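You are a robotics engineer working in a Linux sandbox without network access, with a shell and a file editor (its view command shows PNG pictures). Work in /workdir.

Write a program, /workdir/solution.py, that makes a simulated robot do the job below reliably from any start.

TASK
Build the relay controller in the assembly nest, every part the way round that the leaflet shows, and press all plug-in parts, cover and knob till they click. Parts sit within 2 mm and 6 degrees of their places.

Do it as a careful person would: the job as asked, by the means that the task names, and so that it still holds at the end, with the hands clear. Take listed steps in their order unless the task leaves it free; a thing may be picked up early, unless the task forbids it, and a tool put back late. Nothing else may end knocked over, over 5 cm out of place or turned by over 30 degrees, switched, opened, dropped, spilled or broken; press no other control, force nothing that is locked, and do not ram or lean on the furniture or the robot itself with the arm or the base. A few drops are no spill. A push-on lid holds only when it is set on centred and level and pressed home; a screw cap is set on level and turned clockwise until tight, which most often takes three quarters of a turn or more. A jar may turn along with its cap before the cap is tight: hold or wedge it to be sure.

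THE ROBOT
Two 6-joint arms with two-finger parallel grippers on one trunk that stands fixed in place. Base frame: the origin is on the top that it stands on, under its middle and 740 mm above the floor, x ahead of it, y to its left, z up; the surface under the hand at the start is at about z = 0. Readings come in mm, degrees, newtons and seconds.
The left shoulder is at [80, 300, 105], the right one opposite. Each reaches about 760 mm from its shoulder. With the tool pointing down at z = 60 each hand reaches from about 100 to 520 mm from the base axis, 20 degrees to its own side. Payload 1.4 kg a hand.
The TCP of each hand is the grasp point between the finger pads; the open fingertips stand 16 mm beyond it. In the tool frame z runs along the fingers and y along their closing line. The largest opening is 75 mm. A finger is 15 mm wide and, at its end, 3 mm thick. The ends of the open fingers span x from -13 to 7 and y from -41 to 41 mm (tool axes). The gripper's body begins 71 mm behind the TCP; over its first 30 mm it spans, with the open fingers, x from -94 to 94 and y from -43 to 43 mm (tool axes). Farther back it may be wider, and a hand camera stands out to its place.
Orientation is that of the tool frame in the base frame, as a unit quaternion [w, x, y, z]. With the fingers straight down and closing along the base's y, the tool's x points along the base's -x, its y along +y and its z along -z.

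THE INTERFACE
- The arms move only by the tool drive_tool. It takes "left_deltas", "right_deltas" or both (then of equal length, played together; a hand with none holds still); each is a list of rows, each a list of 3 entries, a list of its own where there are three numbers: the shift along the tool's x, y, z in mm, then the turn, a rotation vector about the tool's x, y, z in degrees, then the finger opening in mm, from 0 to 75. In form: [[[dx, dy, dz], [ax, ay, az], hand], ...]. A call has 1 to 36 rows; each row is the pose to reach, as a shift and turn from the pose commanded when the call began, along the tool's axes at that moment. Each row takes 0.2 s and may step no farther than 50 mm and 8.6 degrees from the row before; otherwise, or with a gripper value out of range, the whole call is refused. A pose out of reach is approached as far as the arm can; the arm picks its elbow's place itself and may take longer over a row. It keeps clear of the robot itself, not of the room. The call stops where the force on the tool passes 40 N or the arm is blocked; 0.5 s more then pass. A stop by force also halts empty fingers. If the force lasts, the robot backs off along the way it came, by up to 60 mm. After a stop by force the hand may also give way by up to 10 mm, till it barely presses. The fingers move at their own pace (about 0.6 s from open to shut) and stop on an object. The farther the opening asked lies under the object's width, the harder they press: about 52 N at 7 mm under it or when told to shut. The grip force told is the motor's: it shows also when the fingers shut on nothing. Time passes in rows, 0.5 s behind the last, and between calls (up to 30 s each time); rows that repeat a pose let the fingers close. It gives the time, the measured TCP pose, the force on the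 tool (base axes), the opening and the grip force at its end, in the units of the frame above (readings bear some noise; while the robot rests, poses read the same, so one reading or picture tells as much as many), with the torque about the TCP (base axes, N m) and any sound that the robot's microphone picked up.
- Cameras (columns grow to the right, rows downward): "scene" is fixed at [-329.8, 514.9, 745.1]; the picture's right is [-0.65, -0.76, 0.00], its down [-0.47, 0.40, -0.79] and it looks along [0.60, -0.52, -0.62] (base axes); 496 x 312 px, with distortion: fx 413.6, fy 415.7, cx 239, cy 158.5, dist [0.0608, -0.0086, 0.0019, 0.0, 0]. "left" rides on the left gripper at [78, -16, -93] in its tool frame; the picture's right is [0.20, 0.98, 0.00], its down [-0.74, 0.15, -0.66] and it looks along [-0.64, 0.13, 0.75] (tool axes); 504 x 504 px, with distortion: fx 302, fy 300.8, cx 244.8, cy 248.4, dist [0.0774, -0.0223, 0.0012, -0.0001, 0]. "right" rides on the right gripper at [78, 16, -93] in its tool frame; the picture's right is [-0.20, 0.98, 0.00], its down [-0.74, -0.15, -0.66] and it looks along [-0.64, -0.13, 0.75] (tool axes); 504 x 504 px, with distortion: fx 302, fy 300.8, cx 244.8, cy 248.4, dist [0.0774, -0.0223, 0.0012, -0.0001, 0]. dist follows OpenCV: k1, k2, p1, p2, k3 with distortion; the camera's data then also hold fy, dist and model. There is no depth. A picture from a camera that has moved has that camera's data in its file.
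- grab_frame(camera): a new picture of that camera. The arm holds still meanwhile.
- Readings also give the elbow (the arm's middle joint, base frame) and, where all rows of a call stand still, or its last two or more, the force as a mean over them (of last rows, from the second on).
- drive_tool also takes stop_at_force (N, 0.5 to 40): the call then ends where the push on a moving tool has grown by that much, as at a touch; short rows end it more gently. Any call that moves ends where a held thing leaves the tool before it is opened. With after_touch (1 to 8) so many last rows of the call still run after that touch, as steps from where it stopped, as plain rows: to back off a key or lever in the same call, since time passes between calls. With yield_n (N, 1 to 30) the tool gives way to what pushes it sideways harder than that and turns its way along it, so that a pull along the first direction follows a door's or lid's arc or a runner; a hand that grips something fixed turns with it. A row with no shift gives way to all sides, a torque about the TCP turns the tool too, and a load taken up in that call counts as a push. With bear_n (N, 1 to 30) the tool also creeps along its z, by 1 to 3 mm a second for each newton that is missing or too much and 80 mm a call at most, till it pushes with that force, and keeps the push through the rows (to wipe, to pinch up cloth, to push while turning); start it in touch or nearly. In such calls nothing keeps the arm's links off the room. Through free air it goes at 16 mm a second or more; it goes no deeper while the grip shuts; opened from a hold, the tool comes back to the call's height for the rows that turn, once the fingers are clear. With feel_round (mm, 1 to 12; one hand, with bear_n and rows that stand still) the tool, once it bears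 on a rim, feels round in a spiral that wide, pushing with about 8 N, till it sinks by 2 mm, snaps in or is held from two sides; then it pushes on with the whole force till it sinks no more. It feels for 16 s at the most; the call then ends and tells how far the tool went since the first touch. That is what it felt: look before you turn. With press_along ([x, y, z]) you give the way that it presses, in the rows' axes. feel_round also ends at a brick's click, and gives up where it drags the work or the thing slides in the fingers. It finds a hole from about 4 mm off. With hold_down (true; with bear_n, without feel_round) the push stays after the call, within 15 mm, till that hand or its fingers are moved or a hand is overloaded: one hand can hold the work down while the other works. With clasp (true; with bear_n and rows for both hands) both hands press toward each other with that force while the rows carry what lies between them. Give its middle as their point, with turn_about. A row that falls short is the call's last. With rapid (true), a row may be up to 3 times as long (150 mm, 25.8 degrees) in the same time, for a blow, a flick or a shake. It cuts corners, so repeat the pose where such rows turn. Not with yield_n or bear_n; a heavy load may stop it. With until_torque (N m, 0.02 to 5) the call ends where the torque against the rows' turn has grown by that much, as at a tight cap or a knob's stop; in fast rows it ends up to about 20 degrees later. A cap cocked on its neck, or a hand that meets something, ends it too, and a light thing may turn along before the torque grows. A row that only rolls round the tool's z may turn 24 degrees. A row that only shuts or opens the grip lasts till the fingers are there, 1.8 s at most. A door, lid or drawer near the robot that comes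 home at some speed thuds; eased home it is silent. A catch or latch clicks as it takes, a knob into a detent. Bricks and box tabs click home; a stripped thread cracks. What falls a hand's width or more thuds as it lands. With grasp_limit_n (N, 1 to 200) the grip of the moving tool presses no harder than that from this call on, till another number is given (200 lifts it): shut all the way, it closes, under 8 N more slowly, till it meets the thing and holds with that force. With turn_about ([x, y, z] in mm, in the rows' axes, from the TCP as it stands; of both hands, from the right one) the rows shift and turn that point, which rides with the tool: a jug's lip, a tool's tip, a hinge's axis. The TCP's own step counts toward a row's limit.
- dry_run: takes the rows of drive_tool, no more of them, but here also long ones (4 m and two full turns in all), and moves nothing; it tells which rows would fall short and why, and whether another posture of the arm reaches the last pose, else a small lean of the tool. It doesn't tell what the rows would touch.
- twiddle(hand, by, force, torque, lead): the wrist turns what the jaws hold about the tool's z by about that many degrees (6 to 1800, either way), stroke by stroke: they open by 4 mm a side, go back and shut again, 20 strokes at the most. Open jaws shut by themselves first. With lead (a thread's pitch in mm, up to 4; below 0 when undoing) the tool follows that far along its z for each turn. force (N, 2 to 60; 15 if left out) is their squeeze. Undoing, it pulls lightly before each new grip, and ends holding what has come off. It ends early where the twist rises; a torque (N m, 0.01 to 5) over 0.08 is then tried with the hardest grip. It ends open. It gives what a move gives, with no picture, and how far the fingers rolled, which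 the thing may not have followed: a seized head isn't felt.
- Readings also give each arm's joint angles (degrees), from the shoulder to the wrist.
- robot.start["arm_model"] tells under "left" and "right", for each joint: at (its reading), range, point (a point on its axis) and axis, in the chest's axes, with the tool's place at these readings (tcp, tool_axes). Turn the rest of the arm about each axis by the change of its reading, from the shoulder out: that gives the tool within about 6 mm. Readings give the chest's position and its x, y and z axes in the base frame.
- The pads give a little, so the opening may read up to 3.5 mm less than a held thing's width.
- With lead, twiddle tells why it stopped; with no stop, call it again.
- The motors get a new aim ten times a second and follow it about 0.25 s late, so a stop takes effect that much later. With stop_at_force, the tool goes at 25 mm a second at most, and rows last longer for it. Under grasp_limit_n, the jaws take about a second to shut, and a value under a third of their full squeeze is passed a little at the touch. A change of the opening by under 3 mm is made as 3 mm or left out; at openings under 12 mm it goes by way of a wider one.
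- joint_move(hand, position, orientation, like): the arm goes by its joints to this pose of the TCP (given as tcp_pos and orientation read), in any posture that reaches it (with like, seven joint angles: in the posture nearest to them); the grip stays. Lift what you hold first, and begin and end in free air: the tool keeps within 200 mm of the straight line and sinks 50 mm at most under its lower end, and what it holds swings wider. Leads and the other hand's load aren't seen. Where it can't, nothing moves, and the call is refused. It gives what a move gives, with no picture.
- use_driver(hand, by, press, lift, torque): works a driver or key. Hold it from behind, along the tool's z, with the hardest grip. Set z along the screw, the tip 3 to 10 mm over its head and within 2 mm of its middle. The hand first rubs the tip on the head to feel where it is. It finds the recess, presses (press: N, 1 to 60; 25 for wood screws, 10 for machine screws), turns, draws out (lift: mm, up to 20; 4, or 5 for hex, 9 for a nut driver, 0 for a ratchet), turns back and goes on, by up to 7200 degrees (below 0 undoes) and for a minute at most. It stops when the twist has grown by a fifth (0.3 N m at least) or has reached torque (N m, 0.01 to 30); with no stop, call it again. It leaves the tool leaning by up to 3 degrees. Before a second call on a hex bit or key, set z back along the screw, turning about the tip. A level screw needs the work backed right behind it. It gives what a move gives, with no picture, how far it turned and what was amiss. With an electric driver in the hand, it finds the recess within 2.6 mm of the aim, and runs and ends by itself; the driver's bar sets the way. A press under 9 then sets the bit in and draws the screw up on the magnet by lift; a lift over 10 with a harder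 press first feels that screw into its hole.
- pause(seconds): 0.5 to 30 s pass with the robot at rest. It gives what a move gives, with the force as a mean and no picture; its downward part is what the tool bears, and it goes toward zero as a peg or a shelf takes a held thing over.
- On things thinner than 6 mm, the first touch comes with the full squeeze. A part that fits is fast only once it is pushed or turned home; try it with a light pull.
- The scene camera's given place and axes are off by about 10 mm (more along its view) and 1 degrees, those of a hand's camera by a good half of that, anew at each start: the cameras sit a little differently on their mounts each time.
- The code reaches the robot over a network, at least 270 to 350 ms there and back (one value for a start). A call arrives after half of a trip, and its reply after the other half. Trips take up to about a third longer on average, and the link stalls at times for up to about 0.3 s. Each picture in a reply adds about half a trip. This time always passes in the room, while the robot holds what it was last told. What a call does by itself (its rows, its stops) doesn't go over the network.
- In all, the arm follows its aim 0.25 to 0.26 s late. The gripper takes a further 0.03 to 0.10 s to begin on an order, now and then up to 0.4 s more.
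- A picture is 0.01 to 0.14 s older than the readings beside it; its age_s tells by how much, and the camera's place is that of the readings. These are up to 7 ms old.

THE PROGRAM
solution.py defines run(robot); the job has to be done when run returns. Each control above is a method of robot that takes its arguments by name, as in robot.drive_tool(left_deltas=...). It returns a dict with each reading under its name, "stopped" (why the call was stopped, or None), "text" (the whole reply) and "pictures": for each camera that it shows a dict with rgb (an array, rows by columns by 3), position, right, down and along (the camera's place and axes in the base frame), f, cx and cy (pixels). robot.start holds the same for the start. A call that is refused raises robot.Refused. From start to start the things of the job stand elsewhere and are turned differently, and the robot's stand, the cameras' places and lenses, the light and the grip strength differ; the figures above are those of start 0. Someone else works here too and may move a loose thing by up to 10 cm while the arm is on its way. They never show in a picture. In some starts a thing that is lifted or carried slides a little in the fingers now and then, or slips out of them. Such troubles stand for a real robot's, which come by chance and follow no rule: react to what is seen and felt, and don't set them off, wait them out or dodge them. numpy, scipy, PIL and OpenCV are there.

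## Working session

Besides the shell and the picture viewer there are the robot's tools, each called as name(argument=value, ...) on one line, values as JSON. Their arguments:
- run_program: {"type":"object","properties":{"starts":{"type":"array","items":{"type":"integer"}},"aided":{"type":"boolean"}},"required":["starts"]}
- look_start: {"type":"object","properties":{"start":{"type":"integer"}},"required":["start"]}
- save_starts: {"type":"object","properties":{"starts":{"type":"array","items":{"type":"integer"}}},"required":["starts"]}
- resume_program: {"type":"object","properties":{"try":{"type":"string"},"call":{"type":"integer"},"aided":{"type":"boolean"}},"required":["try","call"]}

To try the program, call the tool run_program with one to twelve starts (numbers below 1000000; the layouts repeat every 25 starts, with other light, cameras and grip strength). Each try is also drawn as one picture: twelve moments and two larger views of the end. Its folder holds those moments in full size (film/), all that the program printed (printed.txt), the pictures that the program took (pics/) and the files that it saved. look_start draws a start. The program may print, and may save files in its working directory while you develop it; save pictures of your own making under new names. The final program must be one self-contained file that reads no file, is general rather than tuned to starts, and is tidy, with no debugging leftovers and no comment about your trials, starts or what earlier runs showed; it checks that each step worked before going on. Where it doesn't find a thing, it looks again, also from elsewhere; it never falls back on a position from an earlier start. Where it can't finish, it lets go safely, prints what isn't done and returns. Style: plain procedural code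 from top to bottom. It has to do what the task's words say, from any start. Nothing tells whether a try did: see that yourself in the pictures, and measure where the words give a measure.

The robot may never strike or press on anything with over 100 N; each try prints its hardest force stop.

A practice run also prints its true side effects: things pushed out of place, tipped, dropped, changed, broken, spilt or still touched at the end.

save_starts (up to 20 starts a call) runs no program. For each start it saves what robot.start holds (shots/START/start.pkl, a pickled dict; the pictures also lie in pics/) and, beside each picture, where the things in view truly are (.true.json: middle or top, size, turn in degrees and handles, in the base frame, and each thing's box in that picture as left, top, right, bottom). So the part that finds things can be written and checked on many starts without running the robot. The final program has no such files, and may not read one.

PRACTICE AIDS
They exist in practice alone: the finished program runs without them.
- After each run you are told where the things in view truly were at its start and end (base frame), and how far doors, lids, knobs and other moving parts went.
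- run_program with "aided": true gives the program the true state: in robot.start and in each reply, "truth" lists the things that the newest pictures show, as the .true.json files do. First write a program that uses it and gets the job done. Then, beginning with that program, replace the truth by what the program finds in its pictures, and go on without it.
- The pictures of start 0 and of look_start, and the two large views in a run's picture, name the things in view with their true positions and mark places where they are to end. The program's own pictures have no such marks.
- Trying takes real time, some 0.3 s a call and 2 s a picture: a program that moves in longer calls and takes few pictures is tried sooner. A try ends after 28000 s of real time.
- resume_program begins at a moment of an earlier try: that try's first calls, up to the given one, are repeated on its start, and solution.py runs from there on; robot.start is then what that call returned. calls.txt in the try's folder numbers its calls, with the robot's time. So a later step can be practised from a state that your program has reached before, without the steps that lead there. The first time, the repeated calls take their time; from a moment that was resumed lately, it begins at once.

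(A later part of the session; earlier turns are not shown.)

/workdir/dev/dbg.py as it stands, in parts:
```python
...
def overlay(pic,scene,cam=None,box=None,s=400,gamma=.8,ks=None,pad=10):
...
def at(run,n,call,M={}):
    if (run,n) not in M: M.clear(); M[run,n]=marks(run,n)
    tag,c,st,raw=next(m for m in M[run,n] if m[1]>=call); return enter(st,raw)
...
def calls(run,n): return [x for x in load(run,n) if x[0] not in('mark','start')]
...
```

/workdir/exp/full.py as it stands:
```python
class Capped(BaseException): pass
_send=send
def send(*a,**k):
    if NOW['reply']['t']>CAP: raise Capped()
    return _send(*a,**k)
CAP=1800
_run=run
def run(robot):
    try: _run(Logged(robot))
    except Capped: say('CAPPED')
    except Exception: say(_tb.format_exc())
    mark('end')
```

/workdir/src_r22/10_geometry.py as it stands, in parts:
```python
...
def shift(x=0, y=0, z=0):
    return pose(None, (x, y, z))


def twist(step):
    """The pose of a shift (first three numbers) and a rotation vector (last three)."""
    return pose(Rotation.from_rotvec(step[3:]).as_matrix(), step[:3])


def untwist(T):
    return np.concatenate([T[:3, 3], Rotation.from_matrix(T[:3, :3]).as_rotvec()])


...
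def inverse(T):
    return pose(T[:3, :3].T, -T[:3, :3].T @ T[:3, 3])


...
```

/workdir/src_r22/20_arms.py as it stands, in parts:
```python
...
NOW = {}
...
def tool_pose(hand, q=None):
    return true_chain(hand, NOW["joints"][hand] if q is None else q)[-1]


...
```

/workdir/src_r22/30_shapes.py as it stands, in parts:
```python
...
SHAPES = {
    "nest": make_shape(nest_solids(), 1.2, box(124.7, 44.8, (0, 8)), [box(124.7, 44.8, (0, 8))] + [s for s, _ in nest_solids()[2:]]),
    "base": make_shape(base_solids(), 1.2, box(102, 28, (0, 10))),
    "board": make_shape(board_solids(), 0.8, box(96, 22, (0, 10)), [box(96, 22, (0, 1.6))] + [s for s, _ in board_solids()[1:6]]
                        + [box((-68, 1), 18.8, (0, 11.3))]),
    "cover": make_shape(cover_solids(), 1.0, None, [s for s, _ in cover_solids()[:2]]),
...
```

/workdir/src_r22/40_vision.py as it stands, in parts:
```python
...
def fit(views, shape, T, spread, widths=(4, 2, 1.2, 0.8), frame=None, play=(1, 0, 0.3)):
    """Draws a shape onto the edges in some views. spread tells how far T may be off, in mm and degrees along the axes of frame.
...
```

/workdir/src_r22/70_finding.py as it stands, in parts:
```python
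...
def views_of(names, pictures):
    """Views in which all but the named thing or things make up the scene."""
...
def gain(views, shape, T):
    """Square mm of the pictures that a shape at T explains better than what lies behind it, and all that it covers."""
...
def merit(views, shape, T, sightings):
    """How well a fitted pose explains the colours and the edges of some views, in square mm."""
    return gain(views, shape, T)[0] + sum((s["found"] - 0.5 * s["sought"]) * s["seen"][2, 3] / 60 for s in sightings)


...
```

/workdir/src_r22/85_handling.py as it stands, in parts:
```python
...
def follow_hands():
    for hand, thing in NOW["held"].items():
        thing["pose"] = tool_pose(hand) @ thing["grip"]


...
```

View /workdir/v/a.png

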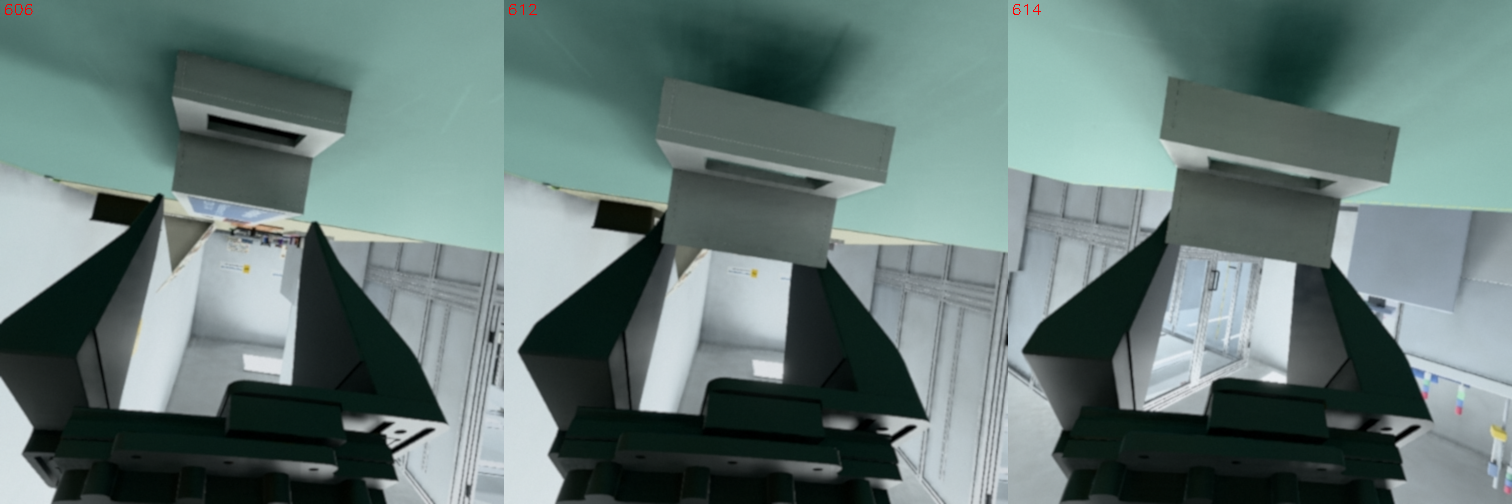

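```bash
cd /workdir && cat src/40_vision.py | sed -n 95,414p
```

```text
def find_edges(picture, samples, reach):
    """Adds to each sample the offsets and strengths of the best edges within reach pixels across it."""
    offsets = np.arange(-reach - 1, reach + 1.01, 0.5)
    line = samples["pixels"][:, None] + samples["across"][:, None] * offsets[:, None]
    along = samples["across"][:, None, ::-1] * (1, -1)
    profile = sum(cv2.remap(picture["colour"], (line + k * along).astype(np.float32), None, cv2.INTER_CUBIC,
                            borderMode=cv2.BORDER_REPLICATE) for k in (-1, 0, 1)) / 3
    slope = (profile[:, 3:] + profile[:, 2:-1] - profile[:, 1:-2] - profile[:, :-3]) / 2
    offsets = (offsets[3:] + offsets[:-3]) / 2
    score = np.where(samples["coloured"][:, None], (slope @ samples["changes"]).max(2), np.linalg.norm(slope, axis=2))
    middle = score[:, 1:-1]
    peaks = np.where((middle > score[:, :-2]) & (middle >= score[:, 2:]) & (middle > 2), middle, 0)
    best, row = np.argsort(-peaks, 1)[:, :4], np.arange(len(peaks))[:, None]
    a, b, c = score[row, best], score[row, best + 1], score[row, best + 2]
    samples["offsets"] = offsets[best + 1] + 0.5 * np.clip(0.5 * (a - c) / np.minimum(a - 2 * b + c, -1e-6), -0.5, 0.5)
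    strength = peaks[row, best]
    samples["strength"] = strength / (strength.max(1, keepdims=True) + 1e-6) * strength / (strength + 8)


def match_edges(samples, expected, width):
    """For each sample, the offset of the edge that it most likely belongs to, and how sure that is."""
    weights = samples["strength"] * np.exp(-0.5 * ((samples["offsets"] - expected[:, None]) / width) ** 2)
    total = weights.sum(1)
    return (weights * samples["offsets"]).sum(1) / (total + 1e-12), total / (total + 0.1)


def edge_term(view, shape, frame, local, width, play, signs=(1,)):
    """What a view, a (picture, camera pose, scene of other things), tells of a shape at frame @ local; None if it doesn't show.

    play is how far the shape may seem off in this view alone: mm in any direction, mm along the line of sight, and degrees.
    signs tell how each of the unknown twists of frame moves the shape in this view.
    """
    picture, camera, others = view
    back = inverse(camera)
    carrier = back @ frame
    samples = edge_samples(picture, shape, carrier @ local, [(s, back @ P) for s, P in others])
    if samples is None:
        return None
    find_edges(picture, samples, int(2.5 * width + 1))
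    points = moved(local, samples["points"])
    seen = moved(carrier, points)
    pull = np.column_stack([samples["across"], -(samples["across"] * seen[:, :2]).sum(1) / seen[:, 2]])
    pull = pull * picture["f"] / seen[:, 2:] @ carrier[:3, :3]
    sight = np.append(unit(inverse(carrier)[:3, 3]), (0, 0, 0)) * play[1]
    return dict(picture=picture, seen=carrier, local=local, samples=samples, slopes=np.hstack([pull, np.cross(points, pull)]),
                play=np.diag(variances([play[0]] * 3 + [play[2]] * 3)) + np.outer(sight, sight), mixing=np.kron(signs, np.eye(6)),
                step=np.zeros(6), before=np.zeros(6))


def best_step(terms, stiffness, state, width):
    """The step of the unknown twists, which now stand at state, that draws all terms' shapes best onto their edges."""
    for narrow in np.linspace(width, 0.55 * width, 5):
        matrix, vector = stiffness, -stiffness @ state
        for term in terms:
            slopes = term["slopes"]
            target, weight = match_edges(term["samples"], slopes @ term["step"], narrow)
            weight = weight * np.where(term["samples"]["coloured"], 1, 0.5) / (4 * max(narrow, 0.6) ** 2)
            term["matrix"], term["vector"] = slopes.T @ (slopes * weight[:, None]), slopes.T @ (weight * target)
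            soften = np.linalg.inv(np.eye(6) + term["matrix"] @ term["play"])
            term["firm"], term["pull"] = soften @ term["matrix"], soften @ (term["vector"] + term["matrix"] @ term["before"])
            matrix, vector = matrix + term["mixing"].T @ term["firm"] @ term["mixing"], vector + term["mixing"].T @ term["pull"]
        step = np.linalg.solve(matrix, vector)
        for term in terms:
            term["offset"] = term["play"] @ (term["pull"] - term["firm"] @ term["mixing"] @ step)
            term["step"] = term["mixing"] @ step + term["offset"] - term["before"]
    return step


def sighting_of(term):
    """What is kept of a term: its equations, and how many of the sought edge points were found."""
    found = match_edges(term["samples"], term["slopes"] @ term["step"], 0.6)[1][term["samples"]["coloured"]]
    return dict({key: term[key] for key in ("view", "seen", "local", "matrix", "vector")}, found=found.sum(), sought=len(found) + 3,
                hand=term["picture"]["hand"], joints=term["picture"]["joints"])


def share_found(sightings):
    return sum(s["found"] for s in sightings) / max(1, sum(s["sought"] for s in sightings))


def least_share(sightings):
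    """The share of the edges that were found in the worst of those views that show enough of them."""
    return min([s["found"] / s["sought"] for s in sightings if s["sought"] > 18], default=share_found(sightings))


def fit(views, shape, T, spread, widths=(4, 2, 1.2, 0.8), frame=None, play=(1, 0, 0.3)):
    """Draws a shape onto the edges in some views. spread tells how far T may be off, in mm and degrees along the axes of frame.

    Gives the pose, the share of the edges that were found, and a sighting for each view that shows the shape.
    """
    frame = pose(None, moved(T, shape["middle"])) if frame is None else frame
    local, state, offsets = inverse(frame) @ T, np.zeros(6), np.zeros((len(views), 6))
    for width in widths:
        terms = [edge_term(view, shape, frame @ twist(state) @ twist(offset), local, width, play if len(views) > 1 else (0, 0, 0))
                 for view, offset in zip(views, offsets)]
        terms = [dict(term, view=k, before=offsets[k].copy()) for k, term in enumerate(terms) if term]
        if not terms:
            return T, 0.0, []
        state = untwist(twist(state) @ twist(best_step(terms, np.diag(1 / variances(spread)), state, width)))
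        for term in terms:
            offsets[term["view"]] = term["offset"]
    sightings = [sighting_of(term) for term in terms]
    return frame @ twist(state) @ local, share_found(sightings), sightings


# Ranges of hue (degrees), saturation and brightness of each paint, once the colours are balanced on the mat.
TINTS = {"mat": (152, 190, 0.115, 0.4, 65, 235), "pale": (-99, 399, -1, 0.13, 95, 999), "dark": (-99, 399, -1, 2, -99, 92),
         "yellow": (39, 62, 0.3, 2, 70, 999), "orange": (11, 38, 0.35, 2, 50, 999), "red": (-14, 10, 0.4, 2, 50, 999),
         "teal": (175, 192, 0.41, 2, 55, 999), "green": (115, 155, 0.37, 2, 40, 999), "pcb": (154, 174, 0.38, 2, 40, 220),
         "blue": (196, 226, 0.36, 2, 52, 999), "pink": (-45, -6, 0.1, 0.4, 110, 999), "grey": (190, 270, -1, 0.4, -99, 160)}


def tint_table():
    """For 64 levels of red, green and blue: the odds, from 0 to 255, of each paint."""
    levels = np.arange(64, dtype=np.float32) * 5 + 2.5
    hue, saturation, value = cv2.cvtColor(np.array(np.meshgrid(levels, levels, levels, indexing="ij")).reshape(3, 1, -1).T.copy(),
                                          cv2.COLOR_RGB2HSV)[:, 0].T
    odds = np.ones((len(hue), len(PAINTS)))
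    for paint, ranges in TINTS.items():
        for k, (level, soft) in enumerate([((hue + 60) % 360 - 60, 6), (saturation, 0.07), (value, 40)]):
            odds[:, PAINTS.index(paint)] *= np.clip(np.minimum(level - ranges[2 * k], ranges[2 * k + 1] - level) / soft + 0.5, 0, 1)
    odds[:, PAINTS.index("dark")] *= 1 - 0.7 * odds[:, 3:9].max(1)
    odds[:, PAINTS.index("grey")] = odds[:, [PAINTS.index("grey"), PAINTS.index("dark")]].max(1)
    odds[:, PAINTS.index("hole")] = odds[:, PAINTS.index("dark")]
    odds[:, PAINTS.index("steel")] = odds[:, PAINTS.index("digits")] = np.maximum(1 - odds[:, 3:11].max(1) - 0.7 * odds[:, 0], 0)
    return (odds * 255).astype(np.uint8)


TINT_TABLE = tint_table()


def outline_mask(picture, placed, grow=0):
    """The pixels covered by some (bulk, pose in the world)."""
    mask = np.zeros(picture["rgb"].shape[:2], np.uint8)
    back = inverse(camera_pose(picture))
    for bulk, T in placed:
        x, y, z = (back @ T @ bulk["middle"])[:3]
        for cloud in bulk["clouds"] if max(abs(x), abs(y)) - z < 1.5 * bulk["radius"] else []:
            points = moved(back @ T, cloud)
            if points[:, 2].min() < 40:
                points = np.vstack([(points[::3, None] + (points - points[::3, None]) * part).reshape(-1, 3) for part in (0.25, 0.5, 0.75, 1)])
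            points = points[(points[:, 2] > 15) & (np.abs(points[:, :2]).max(1) < 3 * points[:, 2])]
            if len(points):
                cv2.fillConvexPoly(mask, cv2.convexHull(project(picture, points).round().astype(np.int32)), 1)
    return cv2.dilate(mask, np.ones((2 * grow + 1, 2 * grow + 1), np.uint8)) > 0


def cover_robot(picture):
    """Marks where the robot shows in a picture: all of it as hidden, and as covered but for its fingers and what lies behind a held thing."""
    back = inverse(camera_pose(picture))
    depth = min([(back @ tool_pose(hand))[2, 3] for hand in NOW["held"]], default=np.inf)
    seen, covering = [], [(FIXTURES, np.eye(4))]
    for hand, (q, gap) in picture["hands"].items():
        frames = true_chain(hand, q)
        gripper = gripper_bulks(hand, frames[-1], gap)
        body = gripper[4:5] + link_bulks(frames)[:4] if hand == picture["hand"] else gripper[4:] + link_bulks(frames)
        seen += gripper[:4] + body
        covering += [(bulk, T) for bulk, T in body if (back @ T @ bulk["middle"])[2] < depth]
    picture["covered"] = outline_mask(picture, covering, 2)
    picture["robot"] = picture["hidden"] = picture["covered"] | outline_mask(picture, seen, 3)


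def develop(picture, hand):
    """Adds the joint angles at a picture, its colours balanced on the mat, and the odds of each paint."""
    flange = pose(nearest_rotation(np.column_stack([picture[key] for key in ("right", "down", "along")])), picture["position"])
    colour = picture["rgb"].astype(np.float32)
    red, green, blue = colour[::4, ::4].reshape(-1, 3).T
    mat = (red > 0.62 * green) & (red < 0.86 * green) & (blue > 0.87 * green) & (blue < 1.06 * green) & (green > 80)
    if mat.mean() > 0.04:
        NOW["balance"][hand] = PALETTE[0] / np.median([red[mat], green[mat], blue[mat]], 1)
    colour *= NOW["balance"][hand].astype(np.float32)
    levels = np.minimum(cv2.GaussianBlur(colour, (3, 3), 0.6) // 5, 63).astype(int)
    joints = dict(NOW["joints"], **{hand: unchain(hand, flange @ inverse(MOUNT[hand]), slack=1)})
    picture = dict(picture, hand=hand, joints=joints[hand], hands={h: (joints[h], NOW["gap"][h]) for h in SIDE},
                   colour=colour, odds=TINT_TABLE[levels @ (4096, 64, 1)])
    picture["ground"] = picture["odds"][..., 0]
    cover_robot(picture)
    return picture


def snap(hand):
    return develop(NOW["robot"].grab_frame(camera=hand)["pictures"][hand], hand)


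def add_patches(shape, count=60):
    """Points on a shape's faces with their paints, and points that lie just outside its outline."""
    chance = np.random.default_rng(0)
    found = []
    for direction in unit(np.array(box(1, 1.1, 1.2) + [(0.1, 0, 1), (1, 0.1, 0), (-1, 0.1, 0)])):
        eye = pose(Rotation.align_vectors([-direction], [(0, 0, 1)])[0].as_matrix(), shape["middle"] + 20 * shape["radius"] * direction)
        aims = moved(inverse(eye), chance.uniform(shape["corners"][0], shape["corners"][-1], (300, 3)))
        depth, paint, normal, owner = cast([(shape, inverse(eye))], aims / aims[:, 2:])
        rows = np.column_stack([moved(eye, aims / aims[:, 2:] * depth[:, None]), normal @ eye[:3, :3].T, paint])
        found.append(rows[(owner == 0) & (rows[:, 5] > -0.5)])
    found = np.vstack(found)
    found = found[(found[:, 6] != PAINTS.index("steel")) | (shape is SHAPES["display"])]
    weight = np.bincount(found[:, 6].astype(int))[found[:, 6].astype(int)] ** -0.5
    shape["patches"] = found[chance.choice(len(found), count, replace=False, p=weight / weight.sum())]
    gap, halo = 1.5 + 0.04 * shape["radius"], []
    for axis, a, b in itertools.product(range(3), (-1, 1), (-1, 1)):
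        first, second = np.eye(3)[(axis + 1) % 3] * a, np.eye(3)[(axis + 2) % 3] * b
        number = int(1.5 + 7 * shape["half"][axis] / shape["radius"])
        for along in (np.arange(number) + 0.5) / number * 2 - 1:
            halo.append([*(shape["middle"] + (first + second) * (shape["half"] + gap) + np.eye(3)[axis] * along * shape["half"]), *first, *second])
    shape["halo"] = np.array(halo)


def likeness(pictures, shape, poses):
    """From -1 to 1: how well the colours in some pictures agree with a shape at each of several poses."""
    patches, halo = shape["patches"], shape["halo"]
    points = np.vstack([patches[:, :3], halo[:, :3]]).T.astype(np.float32)
    paints, inner = patches[:, 6].astype(int), len(patches)
    main = np.bincount(paints).argmax()
    total, trust = np.zeros(len(poses)), np.zeros(len(poses))
    for picture in pictures:
        local = (inverse(camera_pose(picture)) @ poses).astype(np.float32)
        middle = local[:, :3, :3] @ shape["middle"] + local[:, :3, 3]
        near = np.flatnonzero((np.abs(middle[:, :2]).max(1) < 0.85 * middle[:, 2] + shape["radius"]) & (middle[:, 2] > 20))
        R = local[near, :3, :3]
        seen = (R @ points).transpose(0, 2, 1) + local[near, None, :3, 3]
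        pixels = (project(picture, seen) + 0.5).astype(np.int32)
        column, row = pixels[..., 0].clip(0, 503), pixels[..., 1].clip(0, 503)
        shown = (column == pixels[..., 0]) & (row == pixels[..., 1]) & (seen[..., 2] > 15) & ~picture["hidden"][row, column]
        eye = unit(-(middle[near, None] @ R)[:, 0])
        facing = np.clip(eye @ patches[:, 3:6].T * 2.5 - 0.25, 0, 1)
        edge = (eye @ halo[:, 3:6].T) * (eye @ halo[:, 6:].T) < 0
        odds = picture["odds"]
        inside = odds[row[:, :inner], column[:, :inner], paints] / 127.5 - 1
        outside = (picture["ground"][row[:, inner:], column[:, inner:]] - odds[row[:, inner:], column[:, inner:], main].astype(float)) / 255
        score, share = 0, 1
        for value, weight, known, part in [(inside, facing, shown[:, :inner], 0.6), (outside, edge, shown[:, inner:], 0.4)]:
            score = score + part * (value * weight * known).sum(1) / ((weight * known).sum(1) + 1e-6)
            share = share * (weight * known).sum(1) / (weight.sum(1) + 1e-6)
        total[near] += score * share * (2 + score) ** 2
        trust[near] += share * (2 + score) ** 2
    return total / np.maximum(trust + 0.6, 5.0)


def support(spots, kind):
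    """The height of what a thing would lie on at some spots: the nest, the tray or the mat."""
    heights = np.zeros(len(spots))
    for thing in [NOW["things"][name] for name in ("nest", "tray") if name in NOW["things"] and name != kind]:
        inside = (SHAPES[thing["kind"]]["half"] - np.abs(moved(inverse(thing["pose"]), spots[:, :3])))[:, :2].min(1)
        heights += np.clip(0.5 + inside / 20, 0, 1) * 2 * SHAPES[thing["kind"]]["half"][2]
    return heights


def hunt(pictures, kind, near=None, slack=(4, 4), tries=3000, keep=30):
    """Likely poses of a thing that is at rest, the best first, with their likeness.

    near is a (place, radius) to search in; slack lets the height and the tilt differ, in mm and degrees.
    """
    shape, chance = SHAPES[kind], NOW["chance"]
    paint = PAINTS.index(TELLTALE[kind])
    rests = np.array(RESTS[kind])[np.where(chance.random(tries) < 0.6, chance.integers(2, size=tries), chance.integers(6, size=tries)) % len(RESTS[kind])]
    marks = shape["patches"][shape["patches"][:, 6] == paint][:, :3]
    marks = (rests[:, :3, :3] @ marks[chance.integers(len(marks), size=tries), :, None])[..., 0] + rests[:, :3, 3]
    sights = [np.zeros((0, 7))]
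    for picture in pictures:
        _, blobs, stats, _ = cv2.connectedComponentsWithStats(((picture["odds"][..., paint] > 140) & ~picture["hidden"]).astype(np.uint8))
        rows, columns = np.nonzero(blobs)
        area = stats[blobs[rows, columns], cv2.CC_STAT_AREA]
        pick = chance.permutation(np.flatnonzero(area > 5))[:20000]
        if len(pick):
            camera = camera_pose(picture)
            directions = rays(picture, np.column_stack([columns[pick], rows[pick]])) @ camera[:3, :3].T
            sights.append(np.column_stack([np.tile(camera[:3, 3], (len(pick), 1)), directions, area[pick] ** -0.6 * len(area) / len(pick)]))
    sights = np.vstack(sights)
    ground = sights[:, :2] + sights[:, 3:5] * (marks[:, 2].mean() - sights[:, 2:3]) / np.minimum(sights[:, 5:6], -1e-3)
    centre, radius = near or ((350, 0), 900)
    sights = sights[np.linalg.norm(ground - centre[:2], axis=1) < radius + shape["radius"]]
    if not len(sights):
        return []
    sights = sights[chance.choice(len(sights), tries, p=sights[:, 6] / sights[:, 6].sum())]
    states = np.zeros((tries, 6))
    for _ in range(2):
        spots = sights[:, :3] + sights[:, 3:6] * (marks[:, 2:] + states[:, 2:3] - sights[:, 2:3]) / sights[:, 5:6]
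        states[:, 2] = support(spots, kind)
    middles = rests[:, :3, :3] @ shape["middle"] + rests[:, :3, 3]
    states[:, 5] = chance.uniform(-np.pi, np.pi, tries)
    states[:, :2] = (spots + Rotation.from_rotvec(states[:, 3:]).apply(middles - marks))[:, :2]

    def rate(states, rests):
        poses = np.tile(np.eye(4), (len(states), 1, 1))
        poses[:, :3, :3] = Rotation.from_euler("xyz", states[:, 3:]).as_matrix() @ rests[:, :3, :3]
        poses[:, :3, 3] = states[:, :3] - poses[:, :3, :3] @ shape["middle"]
        poses[:, 2, 3] += rests[:, 2, :3] @ shape["middle"] + rests[:, 2, 3]
        strain = ((states[:, 2] - support(states, kind)) / slack[0]) ** 2 + (np.degrees(states[:, 3:5]) ** 2).sum(1) / slack[1] ** 2
        strain += 3 * (np.abs(rests[:, 2, 0]) < 0.5) * (kind in TOPPLERS)
        return poses, likeness(pictures, shape, poses) - 0.02 * strain - (np.linalg.norm(states[:, :2] - centre[:2], axis=1) > radius)

    best = np.argsort(-rate(states, rests)[1])[:keep]
    states, rests = states[best], rests[best]
    stride = 2.5 + 0.04 * shape["radius"]
    scale = np.array([stride, stride, slack[0] / 2, *np.radians([slack[1] / 2] * 2), 1.2 * stride / shape["radius"]])
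    for size in (1.5, 1, 0.7, 0.5, 0.3):
        tried = states[:, None] + chance.normal(size=(len(states), 20, 6)) * scale * size * (np.arange(20) > 0)[:, None]
        poses, scores = rate(tried.reshape(-1, 6), np.repeat(rests, 20, 0))
        best = scores.reshape(-1, 20).argmax(1) + 20 * np.arange(len(states))
        states, poses, scores = tried.reshape(-1, 6)[best], poses[best], scores[best]
    likely = []
    for k in np.argsort(-scores):
        if all(mm > 0.3 * shape["radius"] or degrees > 25 for mm, degrees in (apart(poses[k], T) for T, _ in likely)):
            likely.append((poses[k], scores[k]))
    return likely


TELLTALE = {"nest": "dark", "base": "grey", "board": "blue", "cover": "blue", "yellow relay": "yellow", "teal relay": "teal",
            "fuse": "red", "orange plug": "orange", "green plug": "green", "display": "pcb", "knob": "pale", "tray": "pink",
            "bin": "dark", "leaflet": "pale"}
TOPPLERS = ("yellow relay", "teal relay", "fuse", "orange plug", "green plug")
LYING = [pitched(-90), pitched(90)] + [hinge(0, np.radians(angle)) for angle in (0, 90, 180, 270)]
RESTS = {kind: [raised(T, -moved(T, shape["corners"])[:, 2].min()) for T in LYING] if kind in TOPPLERS else [np.eye(4)]
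         for kind, shape in SHAPES.items()}
for each in SHAPES.values():
    add_patches(each)
SHAPES["leaflet"].update(
    patches=np.array([(x, -96.5 + 0.5075 * z, z, 0, -0.89, 0.45, PAINTS.index("pale")) for z in (3, 9, 20, 45) for x in np.linspace(-205, 205, 21)]),
    halo=np.array([(x, y, 0, 0, 0, 1, 0, 0, -1) for x, y in [*itertools.product(np.linspace(-205, 205, 15), (-102, -115)),
                                                           *itertools.product((-230, -217, 217, 230), (-98, -92, -86, -80))]]))
```

```bash
cd /workdir && cat src/70_finding.py
```

```text
# ---------------------------------------------------------------- finding things
# A thing is a dict: its name, kind and pose, the pose in which it would rest at the origin, whether it lies
# flat on the mat, its grip (its pose in the tool frame) while it is held, and whether it is built in.

PARTS = ["base", "board", "yellow relay", "teal relay", "second yellow relay", "fuse", "display", "cover", "knob",
         "orange plug", "green plug"]
LARGE = ("nest", "tray", "board", "cover", "base")
SURVEY = np.radians([[0, -22, 110, 80, 90, 0], [-15, -25, 120, 75, 120, -110], [-35, -35, 110, 80, 75, 60],
                     [-10, -20, 95, 80, 80, 75], [-10, -10, 80, 80, 55, 110], [-5, -30, 115, 80, 45, 90]])


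def kind_of(name):
    return name.replace("second ", "")


def middle_of(thing):
    return moved(thing["pose"], SHAPES[thing["kind"]]["middle"])


def record(name, T, sightings=(), flat=False):
    """Notes a thing at a new place, with what some views told of it."""
    kind = kind_of(name)
    rest = max(RESTS[kind], key=lambda rest: rest[2, :3] @ T[2, :3])
    thing = NOW["things"][name] = dict(name=name, kind=kind, pose=T, rest=rest, flat=flat, built=False)
    NOW["sightings"] += [dict(s, thing=thing) for s in sightings if s["found"] > 0.55 * s["sought"] and s["found"] > 15]
    return thing


def views_of(names, pictures):
    """Views in which all but the named thing or things make up the scene."""
    scene = [(SHAPES[t["kind"]], t["pose"]) for t in NOW["things"].values() if t["name"] not in np.atleast_1d(names)]
    views = []
    for picture in pictures:
        hands = [(finger_shape(gap), tool_pose(hand, q)) for hand, (q, gap) in picture["hands"].items()]
        hands += [(PALM, tool_pose(OTHER[picture["hand"]]))] * bool(NOW["held"])
        views.append((picture, camera_pose(picture), scene + hands))
    return views


def showing(pictures, point, margin=10):
    """Those pictures in which a point may show."""
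    kept = []
    for picture in pictures:
        seen = moved(inverse(camera_pose(picture)), point)
        column, row = project(picture, seen).astype(int)
        if seen[2] > 30 and margin <= min(column, row) and max(column, row) < 504 - margin and not picture["robot"][row, column]:
            kept.append(picture)
    return kept


def hide_others(name, pictures):
    """Hides the known things, so that they aren't taken for the named one."""
    known = [(MARK if t["kind"] == "nest" and name not in LARGE else SHAPES[t["kind"]]["bulk"], t["pose"])
             for t in NOW["things"].values() if t["name"] != name and t["kind"] != "tray"]
    low = [(SHAPES[kind]["bulk"], NOW["things"][kind]["pose"]) for kind in ("nest", "tray") if kind in NOW["things"] and kind != name]
    for picture in pictures:
        picture["hidden"] = picture["robot"] | outline_mask(picture, known, 1)
        picture["ground"] = np.maximum(picture["odds"][..., 0], outline_mask(picture, low, 1) * np.uint8(200))


def variants(kind, T):
    """The poses in which a shape would have about the same outline as at T."""
    centre = pose(None, SHAPES[kind]["middle"])
    turns = [np.eye(4)] if kind in ("knob", "tray") else [np.eye(4), yawed(180)]
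    if kind == "display":
        turns = [yawed(angle) for angle in (0, 90, 180, 270)]
    if kind in TOPPLERS:
        turns = [hinge(0, np.radians(angle)) @ turn for angle in range(0, 360, 180 if kind == "fuse" else 90)
                 for turn in turns[:1 if kind == "fuse" else 2]]
    return [T @ centre @ turn @ inverse(centre) for turn in turns]


def gain(views, shape, T):
    """Square mm of the pictures that a shape at T explains better than what lies behind it, and all that it covers."""
    total, area, step = 0.0, 1e-6, shape["radius"] / 22
    grid = np.mgrid[-25:26, -25:26].reshape(2, -1).T
    grid = grid[np.linalg.norm(grid, axis=1) < 25] * step
    for picture, camera, others in views:
        back = inverse(camera)
        centre = moved(back @ T, shape["middle"])
        points = centre + grid @ Rotation.align_vectors([centre], [(0, 0, 1)])[0].as_matrix().T[:2]
        pixels = project(picture, points)
        column, row = pixels.round().astype(int).clip(0, 503).T
        shown = (pixels > 0).all(1) & (pixels < 503).all(1) & (points[:, 2] > 20) & ~picture["robot"][row, column]
        if shown.any():
            sights, odds = points[shown] / points[shown, 2:], picture["odds"][row[shown], column[shown]] / 255
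            depth, paint, _, _ = cast([(shape, back @ T)], sights)
            behind, backdrop, _, _ = cast(overlapping(picture, [(s, back @ P) for s, P in others], pixels[shown]), sights)
            front = np.flatnonzero(depth < behind)
            total += (odds[front, paint[front]] - odds[front, backdrop[front]]).sum() * step ** 2
            area += len(front) * step ** 2
    return total, area


def merit(views, shape, T, sightings):
    """How well a fitted pose explains the colours and the edges of some views, in square mm."""
    return gain(views, shape, T)[0] + sum((s["found"] - 0.5 * s["sought"]) * s["seen"][2, 3] / 60 for s in sightings)


def identify(name, pictures, seeds, spread=(4, 4, 3, 10, 10, 10)):
    """Fits every variant of some rough poses: (score, pose, quality, sightings) for each, the best first."""
    kind, views = kind_of(name), views_of(name, pictures)
    shape, results = SHAPES[kind], []
    for k, seed in enumerate(seeds):
        if any(mm < 4 and degrees < 15 for T in seeds[:k] for mm, degrees in (apart(T, V) for V in variants(kind, seed))):
            continue
        for start in variants(kind, seed):
            T, quality, sightings = fit(views, shape, start, spread, (5, 3, 1.8, 1.2, 0.8))
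            results.append((merit(views, shape, T, sightings), T, quality, sightings))
    return sorted(results, key=lambda result: -result[0])


def search(name, pictures, near=None):
    """The most likely pose of a thing in some pictures, or None."""
    hide_others(name, pictures)
    kind, rated = kind_of(name), [(0.5, None)]
    shape = SHAPES[kind]
    for T, score in hunt(pictures, kind, near, (4, 4) if kind in LARGE else (8, 16), 3000 if near is None else 1500, 24)[:10]:
        middle = moved(T, shape["middle"])
        if score > 0.15 and all(np.linalg.norm(middle[:2] - miss[:2]) > 30 for missed, miss in NOW["misses"] if missed == name):
            better, area = gain(views_of(name, showing(pictures, middle)), shape, T)
            rated += [(score + better / area + 0.1, T)] * int(better > 0.05 * area)
    return max(rated, key=lambda r: r[0])[1]


def find_large(name, pictures):
    """Finds a large thing in single pictures, while the arms' errors are still unknown."""
    hide_others(name, pictures)
    found = []
    for picture in pictures:
        seeds = [T for T, score in hunt([picture], name, slack=(15, 3), tries=1500, keep=15)[:2] if score > 0.25]
        for seed in seeds:
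            best = identify(name, [picture], [seed], (10, 10, 15, 3, 3, 4))[0]
            if best[2] > 0.75:
                found.append(best)
                break
    alike = [[r for r in found if apart(r[1], T)[0] < 70 and apart(r[1], T)[1] < 15] for _, T, _, _ in found]
    best = max(alike, key=lambda group: sum(r[3][0]["found"] for r in group), default=None)
    if best:
        record(name, best[0][1], [r[3][0] for r in best], flat=True)


def find_leaflet(pictures):
    """The leaflet stands somewhere behind the nest, and faces it."""
    hide_others("leaflet", pictures)
    T = NOW["things"]["nest"]["pose"] @ shift(y=300)
    for reach in (140, 25):
        steps = np.linspace(-reach, reach, 15)
        poses = np.array([T @ shift(x, y) @ yawed(turn) for x in steps for y in steps for turn in steps[1::3] / 20])
        scores = likeness(pictures, SHAPES["leaflet"], poses)
        T = poses[scores.argmax()]
    record("leaflet", T)


def survey():
    """Looks all round from safe postures, learns the arms' errors and notes everything that shows; tells if the nest does."""
    for hand in SIDE:
        calibrate_seat(develop(NOW["robot"].start["pictures"][hand], hand))
        restate(hand)
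    for turn in (0, 8, -8):
        pictures = []
        for k, q in enumerate(SURVEY + np.radians([turn, 0, 0, 0, turn, 0])):
            send({hand: in_between(hand, [NOW["command"][hand], q]) for hand in SIDE}, 0 if k else 35)
            pictures += [snap(hand) for hand in SIDE]
        for picture in pictures[:2]:
            calibrate_seat(picture)
        study(pictures)
        if "nest" in NOW["things"]:
            find_leaflet(pictures)
            gather(["bin"] + PARTS, pictures)
            mark("survey")
            return True
    return False


def study(pictures):
    """Finds the large things, and from them the arms' errors."""
    for picture in pictures:
        cover_robot(picture)
    for name in LARGE:
        find_large(name, pictures)
    calibrate(8)
    for picture in pictures:
        cover_robot(picture)
    for name in [name for name in LARGE if name in NOW["things"]]:
        old = NOW["things"][name]
        _, T, _, _ = identify(name, pictures, [old["pose"]])[0]
        NOW["sightings"] = [s for s in NOW["sightings"] if s["thing"] is not old]
        record(name, T, [s for view in views_of(name, pictures) for s in fit([view], SHAPES[name], T, (3, 3, 3, 1, 1, 1))[2]
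                         if s["found"] > 0.7 * s["sought"]], flat=True)
    calibrate(5)


def gather(names, pictures):
    """Notes those of the named things that are still missing where they most likely show."""
    for name in sorted(names, key=lambda name: name in ("display", "knob")):
        T = None if name in NOW["things"] else search(name, pictures)
        if T is not None:
            record(name, T)


def refresh(picture, skip=None):
    """Learns from the nest in a new picture, and follows the loose things that have been moved."""
    nest = NOW["things"]["nest"]
    for sighting in fit(views_of("nest", [picture]), SHAPES["nest"], nest["pose"], (4, 4, 4, 1, 1, 1))[2]:
        if sighting["found"] > max(60, 0.7 * sighting["sought"]):
            NOW["sightings"].append(dict(sighting, thing=nest))
    for name, thing in list(NOW["things"].items()):
        loose = name in PARTS and name != skip and not thing["built"] and "grip" not in thing
        if loose and showing([picture], middle_of(thing), 30):
            shape = SHAPES[thing["kind"]]
            better, area = gain(views_of(name, [picture]), shape, thing["pose"])
            T = search(name, [picture], (middle_of(thing), 120)) if better < 0.1 * area and area > 100 else None
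            if T is not None and np.linalg.norm(moved(T, shape["middle"]) - middle_of(thing)) > 8:
                record(name, T)


def same_pose(kind, A, B):
    if kind == "knob":
        return np.linalg.norm(A[:3, 3] - B[:3, 3]) < 5
    return any(mm < 6 and degrees < 25 for mm, degrees in [apart(A, B), apart(A, B @ yawed(180))][:2 if kind == "fuse" else 1])


def levelled(thing, eye):
    """The pose at rest on the mat that looks most like a thing's pose from some place."""
    rest, middle, seen = thing["rest"], SHAPES[thing["kind"]]["middle"], middle_of(thing)
    place = eye + (seen - eye) * (moved(rest, middle)[2] - eye[2]) / (seen[2] - eye[2])
    turn = thing["pose"] @ inverse(rest)
    return hinge(2, np.arctan2(turn[1, 0] - turn[0, 1], turn[0, 0] + turn[1, 1]), place) @ pose(rest[:3, :3]) @ shift(*-middle)


def note_resting(name, pictures, T, quality, sightings):
    """Notes a thing that was fitted to some pictures; as lying flat if it touches nothing else and looks as good that way."""
    shape, thing = SHAPES[kind_of(name)], record(name, T)
    start = levelled(thing, camera_pose(pictures[-1])[:3, 3])
    flat = fit(views_of(name, pictures), shape, start, (4, 4, 3, 0.5, 0.5, 4), (5, 3, 1.8, 1.2, 0.8))
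    free = leeway([(shape["bulk"], P) for P in (T, start, flat[0])], surroundings([thing], -50)) > 2
    say("   flat", free, "%.2f" % flat[1], flat[0][:3, 3].round(1), flat[0][2, :3].round(2))
    if free and flat[1] > quality - 0.1:
        record(name, flat[0], flat[2], abs(moved(flat[0], shape["middle"])[2] - moved(start, shape["middle"])[2]) < 5)
    else:
        record(name, T, sightings)
    calibrate()


def examine(name):
    """Looks at a thing closely, from several sides, till its pose is beyond doubt; tells whether it was found."""
    kind, pictures, sides, blanks = kind_of(name), [], [], 0
    shape = SHAPES[kind]
    for _ in range(6):
        thing = NOW["things"][name]
        middle, top = middle_of(thing), thing["pose"][:3, 2] * (kind in TOPPLERS)

        def dislike(toward):
            likest = max([toward @ side for side in sides], default=0)
            return 400 * abs(toward[2] - (0.75 if sides else 0.9)) + 900 * max(0, likest - 0.65) - 200 * (toward @ top) * bool(sides)

        picture = look_at(middle, max(2.2 * shape["radius"], 150 if pictures else 190 + 50 * blanks), dislike)
        sides.append(unit(camera_pose(picture)[:3, 3] - middle))
        refresh(picture, name)
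        for group in [pictures + [picture], [picture]][:1 + bool(pictures)]:
            seed = search(name, group, (middle, 125))
            seeds = [thing["pose"]] + [seed] * (seed is not None)
            results = identify(name, group, seeds + [seeds[-1] @ shift(x) for x in (-36, -24, -12, 12, 24, 36) if name in LARGE])
            if any(s["view"] == len(group) - 1 and s["found"] > 0.42 * s["sought"] for s in results[0][3]):
                break
        else:
            say("  ", name, "blank %.2f" % results[0][2])
            blanks += 1
            if blanks > 1 + len(pictures):
                return False
            continue
        pictures = group
        score, T, quality, sightings = results[0]
        lead = score - max([r[0] for r in results if not same_pose(kind, r[1], T)], default=-1e3)
        say("  ", name, len(pictures), picture["hand"], "q %.2f lead %.0f" % (quality, lead), T[:3, 3].round(1), T[2, :3].round(2))
        if quality > 0.5 and lead > 30 and len(pictures) > 1:
            note_resting(name, pictures, T, quality, sightings)
            return True
        record(name, T)
    return False


def look_around(name):
    """Searches the mat, spot by spot, for a thing that is missing."""
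    nest = NOW["things"]["nest"]["pose"]
    spots = moved(nest, np.array([(x, y, 0.0) for y in (0, -170, 150) for x in (0, 220, -220, 440, -440)]))
    for spot in spots[(spots[:, 0] > 30) & (np.linalg.norm(spots, axis=1) < 900)]:
        try:
            gather([name], [look_at(spot + NOW["chance"].normal(0, 25, 3) * (1, 1, 0), 280)])
        except Trouble:
            continue
        if name in NOW["things"]:
            return


def locate(name):
    """The named thing, with its pose just seen."""
    for _ in range(4):
        if name not in NOW["things"]:
            look_around(name)
        if name in NOW["things"]:
            if examine(name):
                return NOW["things"][name]
            NOW["misses"].append((name, middle_of(NOW["things"].pop(name))))
    NOW["misses"].clear()
    raise Trouble(f"the {name} can't be found")
```

```bash
cd /workdir && ./build.sh exp/full.py && cd dev && sed -n 1,94p ../src/40_vision.py && python - <<'E'
from dbg import *
L=calls(22,317)
P=at(22,317,614)
th=NOW['held']['left']; th['grip']=th['first grip']@np.eye(4)
hand='left'; p=P[-1]; follow_hands()
pads=tool_pose(hand)@shift(z=10)
shape=SHAPES['cover']; views=views_of('cover',[p]); ims=[]
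rng=np.random.default_rng(1)
for k in range(8):
    start=th['pose'] if k<2 else pads @ twist(rng.normal(size=6) * (4, 0, 4, 0, 0.15, 0)) @ inverse(pads) @ th['pose']
    T,q,s=fit(views,shape,start,(3,.6,3,2,5,2) if k else (2,.6,2,.7,.5,.7),(7,4,2.5,1.4,.8),pads,(.25,2.5,.3))
    print(k,'q %.2f'%q,s[0]['found'].round(),s[0]['sought'],np.round(gain(views,shape,T)),round(merit(views,shape,T,s)),np.round(untwist(inverse(pads) @ T @ inverse(th["pose"]) @ pads) * [1, 1, 1, 57, 57, 57], 1))
    if k in(0,2,3): ims.append(overlay(p,[(shape,T)],box=[100,40,440,380],s=500))
cv2.imwrite('../v/a.png',np.hstack(ims)[:,:,::-1])
E
```

```text
# ---------------------------------------------------------------- seeing
# A picture is the robot's dict with a few more entries. A scene is a list of (shape, pose).

def project(picture, points):
    """Pixels of points given in the camera's frame."""
    depth = np.maximum(points[..., 2], 1)
    x, y = points[..., 0] / depth, points[..., 1] / depth
    k1, k2, p1, p2 = picture["dist"][:4]
    r = np.minimum(x * x + y * y, 2.0)
    gain = 1 + k1 * r + k2 * r * r
    return np.stack([picture["f"] * (x * gain + 2 * p1 * x * y + p2 * (r + 2 * x * x)) + picture["cx"],
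                     picture["fy"] * (y * gain + p1 * (r + 2 * y * y) + 2 * p2 * x * y) + picture["cy"]], -1)


def rays(picture, pixels):
    """Directions in the camera's frame, with z = 1, of some pixels."""
    lens = np.array([[picture["f"], 0, picture["cx"]], [0, picture["fy"], picture["cy"]], [0, 0, 1]])
    flat = cv2.undistortPoints(np.array(pixels, float).reshape(-1, 1, 2), lens, np.array(picture["dist"], float))[:, 0]
    return np.column_stack([flat, np.ones(len(flat))])


def camera_pose(picture):
    return tool_pose(picture["hand"], picture["joints"]) @ camera_seat(picture["hand"])


def cast(scene, directions):
    """Depth, paint, face normal and scene index of what rays meet; the scene is in the camera's frame."""
    count = len(directions)
    nearness, paint = np.full(count, 1e-6, np.float32), np.zeros(count, int)
    normal, owner = np.zeros((count, 3)), np.full(count, -1)
    columns = directions.T.astype(np.float32)
    for index, (shape, T) in enumerate(scene):
        planes = shape["planes"] @ inverse(T)
        scaled = (planes[..., :3] / -planes[..., 3:]).astype(np.float32)
        front, solids = planes[..., 3] > 0, np.arange(len(planes))[:, None]
        sides = []
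        for side, filler in ((front, 9), (~front & planes[..., :3].any(2), -9)):
            order = np.argsort(~side, 1, "stable")[:, :max(1, side.sum(1).max())]
            rows = np.where(side[solids, order, None], scaled[solids, order], np.float32([0, 0, filler]))
            sides.append((order, (rows.reshape(-1, 3) @ columns).reshape(*order.shape, count)))
        enter = sides[0][1].min(1)
        enter[(enter < sides[1][1].max(1)) | (enter > 1)] = 0
        hit = np.flatnonzero(enter.max(0) > nearness)
        solid = enter[:, hit].argmax(0)
        nearness[hit], owner[hit], paint[hit] = enter[solid, hit], index, shape["paint"][solid]
        normal[hit] = planes[solid, sides[0][0][solid, sides[0][1][solid, :, hit].argmin(1)], :3]
    return 1 / nearness, paint, normal, owner


def overlapping(picture, scene, pixels):
    """Those members of a scene in the camera's frame that may show among some pixels."""
    low, high = pixels.min(0) - 6, pixels.max(0) + 6
    kept = []
    for shape, T in scene:
        corners = moved(T, shape["corners"])
        outline = project(picture, corners)
        if corners[:, 2].max() > 0 and (corners[:, 2].min() < 10 or (outline.max(0) > low).all() and (outline.min(0) < high).all()):
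            kept.append((shape, T))
    return kept


def edge_samples(picture, shape, T, others):
    """Points on those edges of a shape that should show, with the change across each of colour and of tint alone."""
    dots = shape["dots"]
    points, tangents = moved(T, dots[:, :3]), dots[:, 3:6] @ T[:3, :3].T
    pixels = project(picture, points)
    along = project(picture, points + 0.1 * tangents) - pixels
    scale = np.linalg.norm(along, axis=1) * 10
    inside = (points[:, 2] > 20) & (pixels > 4).all(1) & (pixels < np.array(picture["rgb"].shape[1::-1]) - 5).all(1)
    run = np.cumsum(inside * scale * np.linalg.norm(np.diff(dots[:, :3], axis=0, prepend=0), axis=1).clip(0, 3))
    spaced = np.diff(run // max(2.5, run[-1] / 2500), prepend=-1) > 0
    index = np.flatnonzero(inside & spaced & (dots[:, 6] * scale > 0.9))
    index = index[~picture["covered"][pixels[index, 1].astype(int), pixels[index, 0].astype(int)]]
    if len(index) < 6:
        return None
    scene = [(shape, T)] + overlapping(picture, others, pixels[index])
    index = index[cast(scene, points[index] / points[index, 2:])[0] > points[index, 2] - 0.25]
    if len(index) < 6:
        return None
    across = unit(along[index])[:, ::-1] * (-1, 1)
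    sight, aside = points[index] / points[index, 2:], np.column_stack([across, np.zeros(len(index))]) / picture["f"]
    (depth_a, paint_a, normal_a, owner_a), (depth_b, paint_b, normal_b, owner_b) = (cast(scene, sight + s * aside) for s in (-0.4, 0.4))
    coloured = paint_a != paint_b
    folded = ((normal_a * normal_b).sum(1) < 0.85) | (np.abs(depth_a - depth_b) > 2.5)
    width = np.where(coloured, 1.4, 3.0)[:, None]
    alone = (cast(scene, sight - width * aside)[1] == paint_a) & (cast(scene, sight + width * aside)[1] == paint_b)
    keep = (coloured | folded) & alone & ((owner_a == 0) | (owner_b == 0))
    if keep.sum() < 6:
        return None
    change = PALETTE[paint_b[keep]] - PALETTE[paint_a[keep]]
    tint = change - change.mean(1, keepdims=True)
    return dict(points=dots[index[keep], :3], pixels=pixels[index[keep]], across=across[keep], coloured=coloured[keep],
                changes=np.stack([unit(change), 1.3 * unit(tint) * (np.linalg.norm(tint, axis=1, keepdims=True) > 25)], 2))

0 q 0.65 161.0 249 [-2479.  8764.] -2395 [ 1.4 -0.4  0.1 -0.2  0.  -0.1]
1 q 0.65 162.0 251 [-2601.  8788.] -2518 [ 1.4 -0.4  0.1 -0.2  0.  -0.2]
2 q 0.37 89.0 243 [-2303.  7905.] -2377 [ 1.6 -0.6  3.4 -0.8  6.   0.5]
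3 q 0.64 162.0 251 [-2614.  8788.] -2532 [ 1.4 -0.4  0.1 -0.2 -0.  -0.2]
4 q 0.34 83.0 246 [-2090.  7905.] -2182 [ 1.  -0.6  2.6 -0.8  5.1  0.4]
5 q 0.46 76.0 164 [-900. 6137.] -914 [ 1.2 -0.1  6.2 -2.4 14.6 -1.6]
6 q 0.45 75.0 168 [-595. 6376.] -616 [-9.5 -0.4  6.5  2.5  6.   1.2]
7 q 0.65 164.0 251 [-2588.  8741.] -2496 [ 1.4 -0.4  0.1 -0.2  0.  -0.2]
```

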